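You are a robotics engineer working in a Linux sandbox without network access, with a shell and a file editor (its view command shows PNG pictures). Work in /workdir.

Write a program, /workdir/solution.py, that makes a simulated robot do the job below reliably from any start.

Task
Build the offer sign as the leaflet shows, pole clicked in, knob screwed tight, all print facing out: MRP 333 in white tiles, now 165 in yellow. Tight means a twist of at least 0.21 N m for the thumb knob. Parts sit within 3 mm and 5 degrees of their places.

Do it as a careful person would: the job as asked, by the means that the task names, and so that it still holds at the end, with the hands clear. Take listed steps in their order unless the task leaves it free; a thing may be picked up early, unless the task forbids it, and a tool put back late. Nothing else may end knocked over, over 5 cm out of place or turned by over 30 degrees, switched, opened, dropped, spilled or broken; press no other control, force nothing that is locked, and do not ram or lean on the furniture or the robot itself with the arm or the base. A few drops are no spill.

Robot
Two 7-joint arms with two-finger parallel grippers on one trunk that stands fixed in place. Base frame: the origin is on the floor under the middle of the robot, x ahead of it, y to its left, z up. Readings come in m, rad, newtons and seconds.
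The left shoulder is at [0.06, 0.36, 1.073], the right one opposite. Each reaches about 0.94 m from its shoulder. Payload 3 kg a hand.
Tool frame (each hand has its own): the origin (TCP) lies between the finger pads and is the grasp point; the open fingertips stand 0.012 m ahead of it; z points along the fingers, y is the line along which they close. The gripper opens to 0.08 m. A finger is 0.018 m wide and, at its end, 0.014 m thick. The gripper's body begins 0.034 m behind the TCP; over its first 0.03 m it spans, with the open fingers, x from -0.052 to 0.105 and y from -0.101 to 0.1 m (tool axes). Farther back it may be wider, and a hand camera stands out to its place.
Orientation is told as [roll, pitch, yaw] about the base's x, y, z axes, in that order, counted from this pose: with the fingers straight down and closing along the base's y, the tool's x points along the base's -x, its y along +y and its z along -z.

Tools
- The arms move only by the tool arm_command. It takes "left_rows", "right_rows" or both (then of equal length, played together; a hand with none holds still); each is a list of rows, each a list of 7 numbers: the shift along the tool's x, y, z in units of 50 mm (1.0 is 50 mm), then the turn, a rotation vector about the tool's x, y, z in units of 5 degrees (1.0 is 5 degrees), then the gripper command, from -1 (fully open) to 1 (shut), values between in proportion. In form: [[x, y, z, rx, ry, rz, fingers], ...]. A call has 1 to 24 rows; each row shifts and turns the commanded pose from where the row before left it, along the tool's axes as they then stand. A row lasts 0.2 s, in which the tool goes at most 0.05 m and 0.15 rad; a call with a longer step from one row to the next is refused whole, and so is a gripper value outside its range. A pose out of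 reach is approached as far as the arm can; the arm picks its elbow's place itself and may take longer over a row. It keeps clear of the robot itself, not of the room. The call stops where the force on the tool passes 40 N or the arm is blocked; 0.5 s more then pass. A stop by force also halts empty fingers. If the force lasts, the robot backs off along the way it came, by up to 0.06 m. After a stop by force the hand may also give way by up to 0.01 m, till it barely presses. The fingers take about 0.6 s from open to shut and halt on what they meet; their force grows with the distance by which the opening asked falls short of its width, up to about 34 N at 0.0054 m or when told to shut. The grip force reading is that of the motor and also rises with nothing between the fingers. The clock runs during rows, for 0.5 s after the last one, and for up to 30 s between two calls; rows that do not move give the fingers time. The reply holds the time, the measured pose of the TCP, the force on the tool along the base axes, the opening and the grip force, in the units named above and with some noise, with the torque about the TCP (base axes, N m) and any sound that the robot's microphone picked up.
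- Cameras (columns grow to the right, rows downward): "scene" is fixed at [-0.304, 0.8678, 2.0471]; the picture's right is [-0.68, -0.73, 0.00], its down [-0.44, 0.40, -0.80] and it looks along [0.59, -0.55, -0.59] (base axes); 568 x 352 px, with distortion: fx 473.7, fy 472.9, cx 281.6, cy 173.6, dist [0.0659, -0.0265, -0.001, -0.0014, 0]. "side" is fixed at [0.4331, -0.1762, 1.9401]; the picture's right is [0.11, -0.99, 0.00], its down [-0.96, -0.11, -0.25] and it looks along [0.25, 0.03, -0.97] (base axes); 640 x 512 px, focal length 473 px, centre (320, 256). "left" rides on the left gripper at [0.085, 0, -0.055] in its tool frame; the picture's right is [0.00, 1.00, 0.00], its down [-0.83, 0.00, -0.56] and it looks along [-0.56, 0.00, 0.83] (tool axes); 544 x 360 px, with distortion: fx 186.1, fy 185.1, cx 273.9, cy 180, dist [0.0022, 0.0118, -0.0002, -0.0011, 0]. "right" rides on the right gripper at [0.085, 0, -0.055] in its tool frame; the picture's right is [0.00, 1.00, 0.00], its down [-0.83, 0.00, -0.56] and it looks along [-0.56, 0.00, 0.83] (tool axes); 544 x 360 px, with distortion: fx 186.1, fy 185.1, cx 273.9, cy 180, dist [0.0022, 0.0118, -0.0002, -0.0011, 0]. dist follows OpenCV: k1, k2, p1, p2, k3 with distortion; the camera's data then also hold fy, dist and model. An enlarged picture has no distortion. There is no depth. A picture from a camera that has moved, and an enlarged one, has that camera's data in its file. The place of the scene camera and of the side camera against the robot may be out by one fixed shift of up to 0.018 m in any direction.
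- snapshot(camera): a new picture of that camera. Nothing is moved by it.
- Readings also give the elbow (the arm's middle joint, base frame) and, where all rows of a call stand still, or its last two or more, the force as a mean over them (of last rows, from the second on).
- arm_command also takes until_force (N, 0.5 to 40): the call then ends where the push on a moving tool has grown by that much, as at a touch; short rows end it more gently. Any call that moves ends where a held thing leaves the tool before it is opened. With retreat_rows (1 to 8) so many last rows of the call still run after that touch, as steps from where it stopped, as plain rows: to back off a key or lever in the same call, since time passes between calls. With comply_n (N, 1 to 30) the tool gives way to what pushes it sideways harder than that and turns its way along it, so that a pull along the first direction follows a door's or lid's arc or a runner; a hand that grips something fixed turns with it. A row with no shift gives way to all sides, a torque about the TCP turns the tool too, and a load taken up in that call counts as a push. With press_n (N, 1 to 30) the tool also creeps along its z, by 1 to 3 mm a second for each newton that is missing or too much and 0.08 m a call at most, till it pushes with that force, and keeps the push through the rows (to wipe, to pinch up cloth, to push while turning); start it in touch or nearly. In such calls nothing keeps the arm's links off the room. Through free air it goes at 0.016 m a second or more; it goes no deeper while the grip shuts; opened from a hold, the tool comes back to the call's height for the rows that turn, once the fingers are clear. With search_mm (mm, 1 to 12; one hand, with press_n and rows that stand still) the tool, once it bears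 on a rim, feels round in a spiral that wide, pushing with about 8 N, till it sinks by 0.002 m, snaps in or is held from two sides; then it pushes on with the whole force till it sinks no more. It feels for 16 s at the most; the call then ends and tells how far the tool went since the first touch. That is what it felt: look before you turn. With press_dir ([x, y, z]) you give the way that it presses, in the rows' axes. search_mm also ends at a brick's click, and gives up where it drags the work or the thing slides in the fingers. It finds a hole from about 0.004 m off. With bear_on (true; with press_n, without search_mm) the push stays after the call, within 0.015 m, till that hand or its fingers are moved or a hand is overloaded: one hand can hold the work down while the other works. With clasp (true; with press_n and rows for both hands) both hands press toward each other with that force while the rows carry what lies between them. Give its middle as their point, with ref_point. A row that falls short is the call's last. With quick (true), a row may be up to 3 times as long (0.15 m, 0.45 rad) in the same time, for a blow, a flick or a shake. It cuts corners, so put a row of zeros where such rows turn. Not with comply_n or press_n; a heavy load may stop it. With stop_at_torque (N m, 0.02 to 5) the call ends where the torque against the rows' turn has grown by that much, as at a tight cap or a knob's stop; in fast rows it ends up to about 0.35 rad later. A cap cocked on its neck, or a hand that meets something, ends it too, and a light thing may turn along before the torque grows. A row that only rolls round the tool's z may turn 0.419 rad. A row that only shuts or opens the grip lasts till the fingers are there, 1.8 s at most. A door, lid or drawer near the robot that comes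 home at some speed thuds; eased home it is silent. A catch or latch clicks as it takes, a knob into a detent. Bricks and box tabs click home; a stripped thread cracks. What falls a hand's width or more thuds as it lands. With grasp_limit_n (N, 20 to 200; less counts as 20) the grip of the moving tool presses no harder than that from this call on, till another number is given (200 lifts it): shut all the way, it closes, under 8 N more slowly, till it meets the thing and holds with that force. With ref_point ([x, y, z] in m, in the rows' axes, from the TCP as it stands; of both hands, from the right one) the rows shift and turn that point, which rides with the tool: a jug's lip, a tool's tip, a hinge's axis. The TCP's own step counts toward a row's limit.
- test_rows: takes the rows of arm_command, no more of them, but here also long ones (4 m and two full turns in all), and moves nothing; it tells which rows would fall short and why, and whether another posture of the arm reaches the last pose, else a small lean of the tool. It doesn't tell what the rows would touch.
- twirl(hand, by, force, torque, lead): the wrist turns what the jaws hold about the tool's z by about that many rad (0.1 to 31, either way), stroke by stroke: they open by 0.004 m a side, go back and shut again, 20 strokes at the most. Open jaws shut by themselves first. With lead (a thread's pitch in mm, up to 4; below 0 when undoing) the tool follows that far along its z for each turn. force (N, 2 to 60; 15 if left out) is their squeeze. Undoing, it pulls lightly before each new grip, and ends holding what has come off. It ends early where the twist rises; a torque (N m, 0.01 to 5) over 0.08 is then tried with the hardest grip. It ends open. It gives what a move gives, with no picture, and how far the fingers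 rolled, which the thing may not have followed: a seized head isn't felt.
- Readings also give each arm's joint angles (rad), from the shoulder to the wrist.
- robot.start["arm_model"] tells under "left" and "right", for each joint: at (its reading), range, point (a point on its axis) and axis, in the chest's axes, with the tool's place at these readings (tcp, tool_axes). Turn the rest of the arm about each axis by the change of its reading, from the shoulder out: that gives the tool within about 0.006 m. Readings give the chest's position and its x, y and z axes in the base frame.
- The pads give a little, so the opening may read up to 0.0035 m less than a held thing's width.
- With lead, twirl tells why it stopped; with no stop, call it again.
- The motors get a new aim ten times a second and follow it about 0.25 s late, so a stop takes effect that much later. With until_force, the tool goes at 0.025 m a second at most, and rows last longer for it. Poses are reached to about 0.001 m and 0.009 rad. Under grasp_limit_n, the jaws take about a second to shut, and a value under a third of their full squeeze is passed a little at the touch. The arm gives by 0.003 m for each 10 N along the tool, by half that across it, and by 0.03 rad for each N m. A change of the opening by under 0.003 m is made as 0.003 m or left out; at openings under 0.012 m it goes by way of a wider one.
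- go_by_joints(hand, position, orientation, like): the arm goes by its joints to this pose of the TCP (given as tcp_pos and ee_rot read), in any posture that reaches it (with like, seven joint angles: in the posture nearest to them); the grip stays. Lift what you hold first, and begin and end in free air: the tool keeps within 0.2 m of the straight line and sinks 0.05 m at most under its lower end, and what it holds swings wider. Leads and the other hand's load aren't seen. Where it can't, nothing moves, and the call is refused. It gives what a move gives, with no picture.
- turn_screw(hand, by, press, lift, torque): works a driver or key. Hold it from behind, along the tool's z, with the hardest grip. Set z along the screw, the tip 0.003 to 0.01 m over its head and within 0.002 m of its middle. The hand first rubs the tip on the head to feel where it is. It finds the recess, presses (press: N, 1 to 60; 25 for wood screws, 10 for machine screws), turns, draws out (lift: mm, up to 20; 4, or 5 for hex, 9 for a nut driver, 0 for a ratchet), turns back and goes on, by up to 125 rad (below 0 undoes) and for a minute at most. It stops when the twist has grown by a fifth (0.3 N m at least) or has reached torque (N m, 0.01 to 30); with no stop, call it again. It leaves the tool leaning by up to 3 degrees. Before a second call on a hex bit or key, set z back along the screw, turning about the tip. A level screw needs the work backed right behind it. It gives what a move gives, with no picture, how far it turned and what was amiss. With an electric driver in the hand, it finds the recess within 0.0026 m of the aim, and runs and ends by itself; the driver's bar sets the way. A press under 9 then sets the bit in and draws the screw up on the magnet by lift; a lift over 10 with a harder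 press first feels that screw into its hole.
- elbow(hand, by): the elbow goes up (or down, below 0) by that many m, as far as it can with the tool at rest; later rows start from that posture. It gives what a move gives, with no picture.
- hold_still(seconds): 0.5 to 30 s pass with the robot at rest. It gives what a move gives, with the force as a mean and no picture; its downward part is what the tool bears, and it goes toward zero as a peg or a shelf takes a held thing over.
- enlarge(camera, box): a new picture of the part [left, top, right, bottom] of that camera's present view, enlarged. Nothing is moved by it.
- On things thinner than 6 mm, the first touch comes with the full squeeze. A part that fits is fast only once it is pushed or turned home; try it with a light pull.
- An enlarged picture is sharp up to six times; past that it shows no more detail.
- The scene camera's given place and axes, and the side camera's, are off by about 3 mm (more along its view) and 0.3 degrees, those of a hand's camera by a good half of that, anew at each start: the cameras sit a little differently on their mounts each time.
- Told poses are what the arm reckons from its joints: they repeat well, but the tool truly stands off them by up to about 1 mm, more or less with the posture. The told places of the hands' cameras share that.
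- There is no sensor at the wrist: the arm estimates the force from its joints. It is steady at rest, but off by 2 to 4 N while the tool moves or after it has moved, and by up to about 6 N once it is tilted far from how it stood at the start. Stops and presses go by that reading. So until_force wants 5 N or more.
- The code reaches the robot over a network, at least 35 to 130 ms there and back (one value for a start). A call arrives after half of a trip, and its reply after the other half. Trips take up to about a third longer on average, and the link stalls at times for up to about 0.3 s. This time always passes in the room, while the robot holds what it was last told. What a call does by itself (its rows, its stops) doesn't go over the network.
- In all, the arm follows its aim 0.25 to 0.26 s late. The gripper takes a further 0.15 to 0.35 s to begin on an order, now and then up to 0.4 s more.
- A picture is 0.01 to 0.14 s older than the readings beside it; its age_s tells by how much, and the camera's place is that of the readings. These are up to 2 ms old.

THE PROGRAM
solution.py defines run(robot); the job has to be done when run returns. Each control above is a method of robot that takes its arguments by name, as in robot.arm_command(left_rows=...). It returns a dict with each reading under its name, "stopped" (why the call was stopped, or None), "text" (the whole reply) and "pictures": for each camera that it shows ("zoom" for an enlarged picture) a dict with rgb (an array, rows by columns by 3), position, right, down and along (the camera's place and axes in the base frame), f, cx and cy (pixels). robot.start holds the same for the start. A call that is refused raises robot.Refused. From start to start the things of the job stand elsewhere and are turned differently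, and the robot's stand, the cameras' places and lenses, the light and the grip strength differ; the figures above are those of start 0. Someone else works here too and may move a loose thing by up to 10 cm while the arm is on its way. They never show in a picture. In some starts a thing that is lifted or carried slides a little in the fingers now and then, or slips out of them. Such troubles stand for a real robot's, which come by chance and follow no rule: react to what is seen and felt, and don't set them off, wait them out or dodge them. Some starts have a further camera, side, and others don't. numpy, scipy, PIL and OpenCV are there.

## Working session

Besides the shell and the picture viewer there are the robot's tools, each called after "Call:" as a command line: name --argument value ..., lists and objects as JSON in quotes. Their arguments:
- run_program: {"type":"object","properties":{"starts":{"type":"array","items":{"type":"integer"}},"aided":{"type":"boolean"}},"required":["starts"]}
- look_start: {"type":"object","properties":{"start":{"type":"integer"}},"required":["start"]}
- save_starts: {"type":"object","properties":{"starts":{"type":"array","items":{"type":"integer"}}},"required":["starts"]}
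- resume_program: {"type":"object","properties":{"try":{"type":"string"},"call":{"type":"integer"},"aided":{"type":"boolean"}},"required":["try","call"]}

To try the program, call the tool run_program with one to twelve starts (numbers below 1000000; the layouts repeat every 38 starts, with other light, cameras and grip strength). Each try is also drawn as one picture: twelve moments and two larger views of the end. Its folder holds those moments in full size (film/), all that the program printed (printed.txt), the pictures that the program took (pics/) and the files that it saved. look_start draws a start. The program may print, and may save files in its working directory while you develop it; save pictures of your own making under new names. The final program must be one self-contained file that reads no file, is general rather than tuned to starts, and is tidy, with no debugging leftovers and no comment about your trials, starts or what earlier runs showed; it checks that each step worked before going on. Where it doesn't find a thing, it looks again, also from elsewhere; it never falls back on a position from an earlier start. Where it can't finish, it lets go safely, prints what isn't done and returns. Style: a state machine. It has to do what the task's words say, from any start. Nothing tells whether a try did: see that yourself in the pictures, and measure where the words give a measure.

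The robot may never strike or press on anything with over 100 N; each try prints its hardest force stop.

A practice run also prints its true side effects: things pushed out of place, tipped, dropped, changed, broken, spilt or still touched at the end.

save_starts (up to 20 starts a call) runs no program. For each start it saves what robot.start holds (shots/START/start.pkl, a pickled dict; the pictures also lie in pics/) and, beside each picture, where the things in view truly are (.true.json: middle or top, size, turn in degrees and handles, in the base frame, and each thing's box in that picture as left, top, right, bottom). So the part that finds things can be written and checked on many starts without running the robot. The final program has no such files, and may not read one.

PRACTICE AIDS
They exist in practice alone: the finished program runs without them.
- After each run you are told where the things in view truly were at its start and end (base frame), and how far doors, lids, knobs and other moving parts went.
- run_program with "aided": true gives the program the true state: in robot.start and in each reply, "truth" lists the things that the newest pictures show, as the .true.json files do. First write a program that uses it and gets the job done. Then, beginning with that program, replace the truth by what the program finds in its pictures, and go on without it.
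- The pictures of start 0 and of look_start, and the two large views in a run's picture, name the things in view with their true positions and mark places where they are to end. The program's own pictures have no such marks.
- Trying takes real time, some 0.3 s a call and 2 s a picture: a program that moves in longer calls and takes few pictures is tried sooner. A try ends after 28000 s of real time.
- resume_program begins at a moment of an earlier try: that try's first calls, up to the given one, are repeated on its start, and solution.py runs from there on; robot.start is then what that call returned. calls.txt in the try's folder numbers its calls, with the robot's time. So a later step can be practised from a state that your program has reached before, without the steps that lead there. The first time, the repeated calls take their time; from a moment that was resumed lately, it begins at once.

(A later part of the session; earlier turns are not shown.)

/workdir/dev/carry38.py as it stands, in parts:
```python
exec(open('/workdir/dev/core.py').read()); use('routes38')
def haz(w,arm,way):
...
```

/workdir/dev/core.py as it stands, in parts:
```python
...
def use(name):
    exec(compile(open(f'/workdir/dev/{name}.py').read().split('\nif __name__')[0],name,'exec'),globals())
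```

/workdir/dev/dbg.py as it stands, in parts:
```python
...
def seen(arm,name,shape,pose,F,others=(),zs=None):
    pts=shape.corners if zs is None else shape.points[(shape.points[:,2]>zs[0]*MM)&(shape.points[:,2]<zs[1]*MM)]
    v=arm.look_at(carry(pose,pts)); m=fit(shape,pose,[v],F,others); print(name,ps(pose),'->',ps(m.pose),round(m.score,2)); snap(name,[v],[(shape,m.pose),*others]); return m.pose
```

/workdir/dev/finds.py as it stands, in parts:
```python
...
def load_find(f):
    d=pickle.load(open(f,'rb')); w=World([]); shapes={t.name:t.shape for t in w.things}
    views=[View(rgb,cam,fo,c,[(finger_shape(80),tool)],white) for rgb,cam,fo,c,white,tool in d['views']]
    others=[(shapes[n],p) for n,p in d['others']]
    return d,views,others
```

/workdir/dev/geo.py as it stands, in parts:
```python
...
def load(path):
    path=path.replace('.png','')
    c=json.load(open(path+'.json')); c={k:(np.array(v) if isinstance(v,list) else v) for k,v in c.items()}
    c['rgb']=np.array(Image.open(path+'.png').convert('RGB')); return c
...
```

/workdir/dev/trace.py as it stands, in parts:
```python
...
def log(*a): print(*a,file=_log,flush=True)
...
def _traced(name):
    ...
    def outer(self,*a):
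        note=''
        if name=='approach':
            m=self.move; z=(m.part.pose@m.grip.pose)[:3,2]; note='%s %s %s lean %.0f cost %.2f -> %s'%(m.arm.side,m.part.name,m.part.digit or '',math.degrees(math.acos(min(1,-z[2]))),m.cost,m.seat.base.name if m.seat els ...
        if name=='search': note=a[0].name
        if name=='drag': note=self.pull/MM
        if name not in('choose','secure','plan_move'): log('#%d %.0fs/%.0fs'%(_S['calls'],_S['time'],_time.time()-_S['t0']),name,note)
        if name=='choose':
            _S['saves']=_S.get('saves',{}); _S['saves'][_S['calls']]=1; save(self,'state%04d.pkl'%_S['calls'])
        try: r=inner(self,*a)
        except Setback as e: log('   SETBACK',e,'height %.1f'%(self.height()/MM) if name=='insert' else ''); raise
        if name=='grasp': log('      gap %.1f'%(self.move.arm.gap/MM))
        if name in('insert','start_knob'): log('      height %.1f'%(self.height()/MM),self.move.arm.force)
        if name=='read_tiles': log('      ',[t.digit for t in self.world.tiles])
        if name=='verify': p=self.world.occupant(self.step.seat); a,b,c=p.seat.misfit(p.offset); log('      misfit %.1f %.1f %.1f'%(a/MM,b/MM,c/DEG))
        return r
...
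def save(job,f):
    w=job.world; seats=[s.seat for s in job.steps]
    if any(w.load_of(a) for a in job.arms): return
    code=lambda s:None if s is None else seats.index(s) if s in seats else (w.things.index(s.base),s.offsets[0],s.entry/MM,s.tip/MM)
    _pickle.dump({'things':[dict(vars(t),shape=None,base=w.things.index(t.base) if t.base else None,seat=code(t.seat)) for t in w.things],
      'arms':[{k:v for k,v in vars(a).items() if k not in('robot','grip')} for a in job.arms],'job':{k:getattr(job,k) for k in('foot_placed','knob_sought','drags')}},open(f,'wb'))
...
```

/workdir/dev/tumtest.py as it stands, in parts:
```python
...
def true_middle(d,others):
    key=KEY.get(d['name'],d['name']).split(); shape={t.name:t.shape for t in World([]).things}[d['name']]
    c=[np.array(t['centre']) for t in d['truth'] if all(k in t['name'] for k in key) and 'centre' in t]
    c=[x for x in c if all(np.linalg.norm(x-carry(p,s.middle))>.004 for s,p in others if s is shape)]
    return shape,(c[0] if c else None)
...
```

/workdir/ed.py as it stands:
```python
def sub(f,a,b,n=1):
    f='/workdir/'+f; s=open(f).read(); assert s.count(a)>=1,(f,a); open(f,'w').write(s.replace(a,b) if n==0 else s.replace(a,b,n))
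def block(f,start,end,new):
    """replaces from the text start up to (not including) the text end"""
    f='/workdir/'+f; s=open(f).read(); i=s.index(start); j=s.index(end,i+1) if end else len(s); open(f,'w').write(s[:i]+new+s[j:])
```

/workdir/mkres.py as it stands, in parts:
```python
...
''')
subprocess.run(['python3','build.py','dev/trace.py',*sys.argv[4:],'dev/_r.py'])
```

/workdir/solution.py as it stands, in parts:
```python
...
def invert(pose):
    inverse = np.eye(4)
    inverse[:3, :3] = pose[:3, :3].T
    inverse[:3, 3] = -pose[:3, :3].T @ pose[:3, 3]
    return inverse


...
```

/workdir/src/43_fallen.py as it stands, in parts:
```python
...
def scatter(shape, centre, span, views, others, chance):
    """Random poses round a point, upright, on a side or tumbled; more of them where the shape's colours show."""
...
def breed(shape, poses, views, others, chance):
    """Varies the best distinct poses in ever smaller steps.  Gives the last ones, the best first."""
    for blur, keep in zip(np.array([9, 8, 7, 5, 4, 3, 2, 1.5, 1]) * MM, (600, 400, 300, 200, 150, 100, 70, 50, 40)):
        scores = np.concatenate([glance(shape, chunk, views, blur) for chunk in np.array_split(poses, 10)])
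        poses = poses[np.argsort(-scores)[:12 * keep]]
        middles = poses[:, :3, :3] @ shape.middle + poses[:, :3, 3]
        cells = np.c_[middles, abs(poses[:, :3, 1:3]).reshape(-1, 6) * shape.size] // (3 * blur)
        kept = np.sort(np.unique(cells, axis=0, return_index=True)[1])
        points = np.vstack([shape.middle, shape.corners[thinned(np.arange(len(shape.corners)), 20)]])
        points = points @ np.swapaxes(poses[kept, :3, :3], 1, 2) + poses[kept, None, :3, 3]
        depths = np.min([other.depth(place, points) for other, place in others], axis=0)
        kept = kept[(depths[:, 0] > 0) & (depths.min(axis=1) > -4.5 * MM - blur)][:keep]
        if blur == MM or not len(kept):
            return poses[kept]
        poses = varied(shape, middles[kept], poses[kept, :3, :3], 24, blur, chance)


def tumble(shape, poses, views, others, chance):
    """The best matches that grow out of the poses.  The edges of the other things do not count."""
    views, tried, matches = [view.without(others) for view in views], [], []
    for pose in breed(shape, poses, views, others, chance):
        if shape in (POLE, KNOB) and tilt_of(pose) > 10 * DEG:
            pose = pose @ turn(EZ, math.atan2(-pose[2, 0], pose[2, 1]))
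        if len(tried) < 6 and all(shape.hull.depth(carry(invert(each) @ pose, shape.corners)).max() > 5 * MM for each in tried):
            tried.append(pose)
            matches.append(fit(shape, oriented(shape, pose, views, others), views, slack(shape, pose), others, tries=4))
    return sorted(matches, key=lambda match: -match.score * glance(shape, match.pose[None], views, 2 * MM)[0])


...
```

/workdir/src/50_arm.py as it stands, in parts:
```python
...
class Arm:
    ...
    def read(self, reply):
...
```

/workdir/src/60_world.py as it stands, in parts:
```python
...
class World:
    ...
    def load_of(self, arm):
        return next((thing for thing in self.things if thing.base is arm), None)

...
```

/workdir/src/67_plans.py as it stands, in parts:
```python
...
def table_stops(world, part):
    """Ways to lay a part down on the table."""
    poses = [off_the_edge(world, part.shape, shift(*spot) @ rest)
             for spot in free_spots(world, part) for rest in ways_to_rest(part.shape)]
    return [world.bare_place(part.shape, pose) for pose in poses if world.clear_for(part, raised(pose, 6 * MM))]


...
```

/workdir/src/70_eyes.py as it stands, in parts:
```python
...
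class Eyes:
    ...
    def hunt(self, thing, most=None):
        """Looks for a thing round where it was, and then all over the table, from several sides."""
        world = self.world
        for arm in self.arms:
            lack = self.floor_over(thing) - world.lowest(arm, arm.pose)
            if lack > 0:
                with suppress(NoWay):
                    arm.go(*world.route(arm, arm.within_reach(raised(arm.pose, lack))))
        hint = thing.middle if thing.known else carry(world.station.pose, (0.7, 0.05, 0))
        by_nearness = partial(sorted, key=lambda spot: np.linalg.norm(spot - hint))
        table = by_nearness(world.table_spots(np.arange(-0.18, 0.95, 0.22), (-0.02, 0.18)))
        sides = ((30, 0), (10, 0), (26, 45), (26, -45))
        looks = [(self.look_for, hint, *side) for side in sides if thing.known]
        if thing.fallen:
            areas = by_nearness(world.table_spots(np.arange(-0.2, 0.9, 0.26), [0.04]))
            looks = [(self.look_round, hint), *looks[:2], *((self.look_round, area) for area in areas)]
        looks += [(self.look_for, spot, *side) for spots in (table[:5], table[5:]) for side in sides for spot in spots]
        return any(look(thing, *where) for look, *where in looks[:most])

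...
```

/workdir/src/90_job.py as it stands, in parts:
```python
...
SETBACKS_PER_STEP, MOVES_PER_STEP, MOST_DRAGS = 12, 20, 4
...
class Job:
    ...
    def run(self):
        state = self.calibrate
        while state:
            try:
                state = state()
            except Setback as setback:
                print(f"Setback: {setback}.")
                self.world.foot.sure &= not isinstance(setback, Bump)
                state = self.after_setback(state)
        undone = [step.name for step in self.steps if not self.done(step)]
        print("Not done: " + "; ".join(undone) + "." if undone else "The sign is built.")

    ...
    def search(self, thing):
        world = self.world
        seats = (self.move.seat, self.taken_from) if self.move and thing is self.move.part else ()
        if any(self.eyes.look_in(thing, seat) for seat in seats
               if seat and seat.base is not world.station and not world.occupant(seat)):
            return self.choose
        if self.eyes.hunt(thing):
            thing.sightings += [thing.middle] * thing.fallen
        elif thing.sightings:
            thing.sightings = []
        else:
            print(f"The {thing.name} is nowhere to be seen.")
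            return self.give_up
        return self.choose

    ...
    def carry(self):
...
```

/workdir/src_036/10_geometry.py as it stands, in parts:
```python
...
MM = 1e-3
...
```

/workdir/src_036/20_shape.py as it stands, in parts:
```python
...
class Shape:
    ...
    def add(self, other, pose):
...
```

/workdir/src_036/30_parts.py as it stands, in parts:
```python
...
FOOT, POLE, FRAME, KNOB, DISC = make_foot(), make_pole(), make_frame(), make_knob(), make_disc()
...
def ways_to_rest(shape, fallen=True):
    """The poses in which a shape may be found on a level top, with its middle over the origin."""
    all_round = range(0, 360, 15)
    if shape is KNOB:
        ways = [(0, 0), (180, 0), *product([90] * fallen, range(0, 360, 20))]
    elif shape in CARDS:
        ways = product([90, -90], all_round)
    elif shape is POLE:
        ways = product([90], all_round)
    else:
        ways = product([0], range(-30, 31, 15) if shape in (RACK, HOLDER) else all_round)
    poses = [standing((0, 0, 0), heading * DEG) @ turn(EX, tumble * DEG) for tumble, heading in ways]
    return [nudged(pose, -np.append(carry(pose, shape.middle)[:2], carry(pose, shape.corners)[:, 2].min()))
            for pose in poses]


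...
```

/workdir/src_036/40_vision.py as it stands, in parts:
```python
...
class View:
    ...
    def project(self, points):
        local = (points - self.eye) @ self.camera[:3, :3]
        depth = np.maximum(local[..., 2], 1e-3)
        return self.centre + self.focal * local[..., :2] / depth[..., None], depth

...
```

```bash
cd /workdir && cat > dev/tumrate.py <<'E'
exec(open('/workdir/dev/core.py').read()); use('tumtest')
part=int(sys.argv[1]); seen=set(); jobs=[]
for f in sorted(glob.glob('runs/03[46]_*/tum*.pkl')+glob.glob('runs/033_*/tum0[1-5].pkl')):
    if int(f.split('tum')[1][:-4])>14: continue
    d=pickle.load(open(f,'rb'))
    if not d.get('far'): continue
    try: d,views,others=load_find(f)
    except Exception: continue
    shape,c=true_middle(d,others)
    if c is None or abs(c-d['target'])[:2].max()>.18 or c[2]<.8: continue
    key=(f.split('/')[1],d['name'],*(c//.02))
    if key in seen: continue
    seen.add(key); jobs.append(f)
out=[]; t0=time.time()
for f in jobs[part::2]:
    d,views,others=load_find(f); shape,c=true_middle(d,others); ch=np.random.default_rng(1)
    ms=tumble(shape,scatter(shape,d['target'],.18,views,others,ch),views,others,ch); tried=[]; res='MISS'
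    for m in ms:
        p=carry(m.pose,shape.middle)
        if m.score>.21 and all(np.linalg.norm(p-t)>.03 for t in tried):
            tried.append(p)
            if np.linalg.norm(p-c)<.02: res=str(len(tried)); break
    out.append('%s:%s:%s'%(f.split('/')[1].replace('_start','/'),d['name'][:5],res))
print(' '.join(out),'%.0fs'%(time.time()-t0))
E
(python3 dev/tumrate.py 0 & python3 dev/tumrate.py 1; wait)
cat > /tmp/e.py <<'E'
from ed import *
F='src/43_fallen.py'
sub(F,'''        kept = kept[(depths[:, 0] > 0) & (depths.min(axis=1) > -4.5 * MM - blur)][:keep]
''','''        kept = kept[(depths[:, 0] > 0) & (depths.min(axis=1) > -4.5 * MM - blur)]
        crowds = np.tril(np.linalg.norm(middles[kept, None] - middles[kept], axis=2) < 0.025).sum(axis=1)
        kept = np.sort(kept[np.argsort(crowds > keep / 10, kind="stable")[:keep]])
''')
sub(F,'len(tried) < 6 and','len(tried) < 9 and')
sub(F,'''Gives the last ones, the best first."""''','''Gives the last ones, the best first, and not all from one spot."""''')
E
python3 /tmp/e.py
```

```text
033/0:pole:1 033/11:frame:1 033/19:knob:1 033/19:white:1 033/2:pole:1 033/21:white:1 033/24:frame:MISS 033/7:yello:1 033/7:yello:1 033/8:pole:MISS 036/114:pole:1 036/114:white:MISS 036/117:knob:1 036/123:pole:1 036/129:pole:MISS 036/132:knob:MISS 036/139:pole:1 279s
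033/1:pole:MISS 033/11:pole:MISS 033/19:yello:1 033/2:pole:1 033/2:frame:1 033/21:frame:MISS 033/6:yello:1 033/7:yello:1 033/8:frame:1 034/87:knob:MISS 036/114:white:1 036/117:frame:1 036/121:knob:MISS 036/123:yello:1 036/130:pole:1 036/132:white:1 036/139:yello:1 310s
```

```bash
cd /workdir && (python3 dev/tumrate.py 0 & python3 dev/tumrate.py 1; wait)
```

```text
033/0:pole:1 033/11:frame:1 033/19:knob:1 033/19:white:1 033/2:pole:1 033/21:white:1 033/24:frame:1 033/7:yello:1 033/7:yello:1 033/8:pole:MISS 036/114:pole:1 036/114:white:MISS 036/117:knob:1 036/123:pole:1 036/129:pole:MISS 036/132:knob:1 036/139:pole:1 310s
033/1:pole:MISS 033/11:pole:MISS 033/19:yello:1 033/2:pole:1 033/2:frame:1 033/21:frame:MISS 033/6:yello:1 033/7:yello:1 033/8:frame:1 034/87:knob:MISS 036/114:white:1 036/117:frame:1 036/121:knob:1 036/123:yello:1 036/130:pole:1 036/132:white:1 036/139:yello:1 346s
```

```bash
cd /workdir && cat > /tmp/t.py <<'E'
exec(open('/workdir/dev/core.py').read()); use('tumtest')
rows=[]
for r in('033_start1','033_start8','033_start11'):
  for f in sorted(glob.glob(f'runs/{r}/tum0[1-5].pkl')):
    d,views,others=load_find(f)
    if d['name']!='pole' or not d.get('far'): continue
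    shape,c=true_middle(d,others)
    if c is None or abs(c-d['target'])[:2].max()>.18: continue
    T=[t for t in d['truth'] if 'pole' in t['name']][0]; print(f,c,T['tilt'],T['yaw'],d['target'],len(views))
    ims=[]
    for v in views[:3]:
        im=np.clip(v.rgb*1.5,0,255).astype(np.uint8).copy(); u=v.project(c[None])[0][0]; cv2.circle(im,(int(u[0]),int(u[1])),8,(255,0,255),1); ims.append(cv2.resize(im,(408,268)))
    while len(ims)<3: ims.append(ims[0]*0)
    rows.append(np.hstack(ims)); break
Image.fromarray(np.vstack(rows)).save('v/a.png')
E
python3 /tmp/t.py
```

```text
runs/033_start1/tum01.pkl [ 0.83 -0.29  0.88] 90 -2.0 [ 0.77 -0.23  0.88] 3
runs/033_start8/tum03.pkl [ 0.72 -0.    0.98] 0 -5.0 [ 0.72 -0.    0.98] 3
runs/033_start11/tum03.pkl [ 0.75 -0.11  0.98] 0 -5.0 [ 0.75 -0.11  0.98] 3
```

View /workdir/v/a.png

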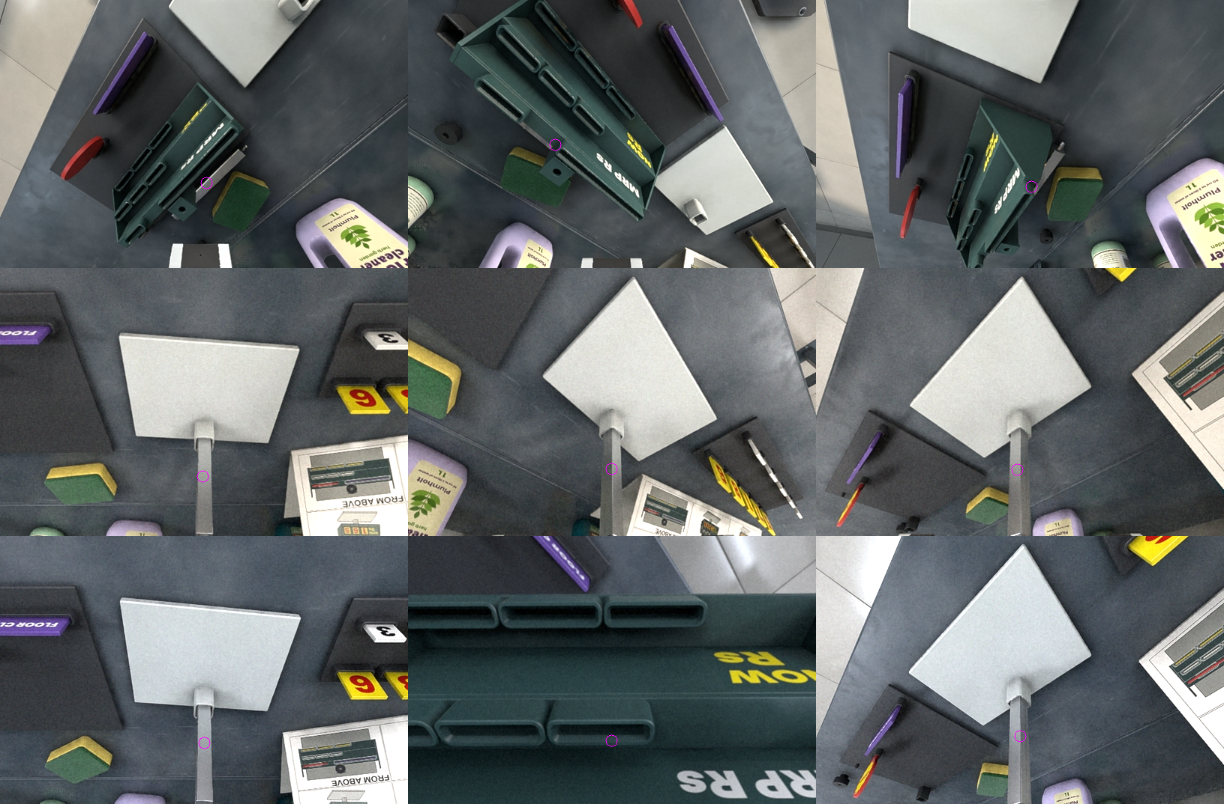

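```bash
cd /workdir && cat > /tmp/e.py <<'E'
from ed import *
A,W,G,P,Y,J='src/50_arm.py','src/60_world.py','src/65_grips.py','src/67_plans.py','src/70_eyes.py','src/90_job.py'
sub('src/30_parts.py','        ways = product([90], all_round)','        ways = [*product([90], all_round), *product([0] * fallen, all_round[:6])]')
sub(P,'for rest in ways_to_rest(part.shape)]','for rest in ways_to_rest(part.shape, part.shape is KNOB)]')
sub(Y,'''            looks = [(self.look_round, hint), *looks[:2], *((self.look_round, area) for area in areas)]
''','''            looks, sides = [(self.look_round, hint), *looks[:2], *((self.look_round, area) for area in areas)], sides[:2]
''')
sub(J,'''        elif thing.sightings:
            thing.sightings = []
''','''        elif thing.sightings and self.setbacks[self.step] < SETBACKS_PER_STEP / 2:
            thing.sightings = []
''')
sub(J,'except Setback as setback:','except (Setback, ArithmeticError, ValueError) as setback:')
sub('dev/trace.py',"        if name=='grasp': log(","        except Exception: log('   CRASH',__import__('traceback').format_exc()); raise\n        if name=='grasp': log(")
E
python3 /tmp/e.py; cat >> dev/trace.py <<'E'
_route0=World.route
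def route0(self,arm,goal):
    way=_route0(self,arm,goal)
    if self.load_of(arm): log('      way',[(carry(invert(self.station.pose),p[:3,3])/MM).round(0).astype(int).tolist() for p in [arm.aim,*way]])
    return way
World.route=route0
E
cat > dev/sumlog.py <<'E'
import sys,glob,re
for f in sorted(glob.glob(f'/workdir/runs/{sys.argv[1]}_*/log.txt')):
    L=open(f).read().split('\n'); d=f[:-7]
    last=[l for l in L if l.startswith('#')][-1]
    sb=[l.strip()[8:70] for l in L if 'SETBACK' in l]; kn=[]
    for i,l in enumerate(L):
        if l.startswith('#') and 'start_knob' in l:
            n=0
            for x in L[i+1:]:
                if x.startswith('#'): break
                n+='touch' in x
            kn.append(n-1)
    mis=[[float(x) for x in l.split()[1:]] for l in L if l.strip().startswith('misfit')]
    print(d.split('start')[1][:-1],last,'knob tries',kn,'thuds',sum('thud' in l for l in L),'worst misfit',[max(m[k] for m in mis) for k in range(3)] if mis else '', 'CRASH' if any('CRASH' in l for l in L) else '',sb[:7],len(sb) if len(sb)>7 else '',open(d+'printed.txt').read().strip().split('\n')[-1][:50])
E
(python3 dev/plan38.py $(seq 0 2 37) > /tmp/p0.txt & python3 dev/plan38.py $(seq 1 2 37) > /tmp/p1.txt; wait); cat /tmp/p0.txt /tmp/p1.txt | grep -c NONE; cat /tmp/p0.txt /tmp/p1.txt | wc -l; cp -r src src_038; python3 build.py dev/trace.py; python3 -c "import ast;ast.parse(open('/workdir/solution.py').read())"; python3 dev/names.py | grep -v unused
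```

```text
0
38
2974 lines
never used resume
```

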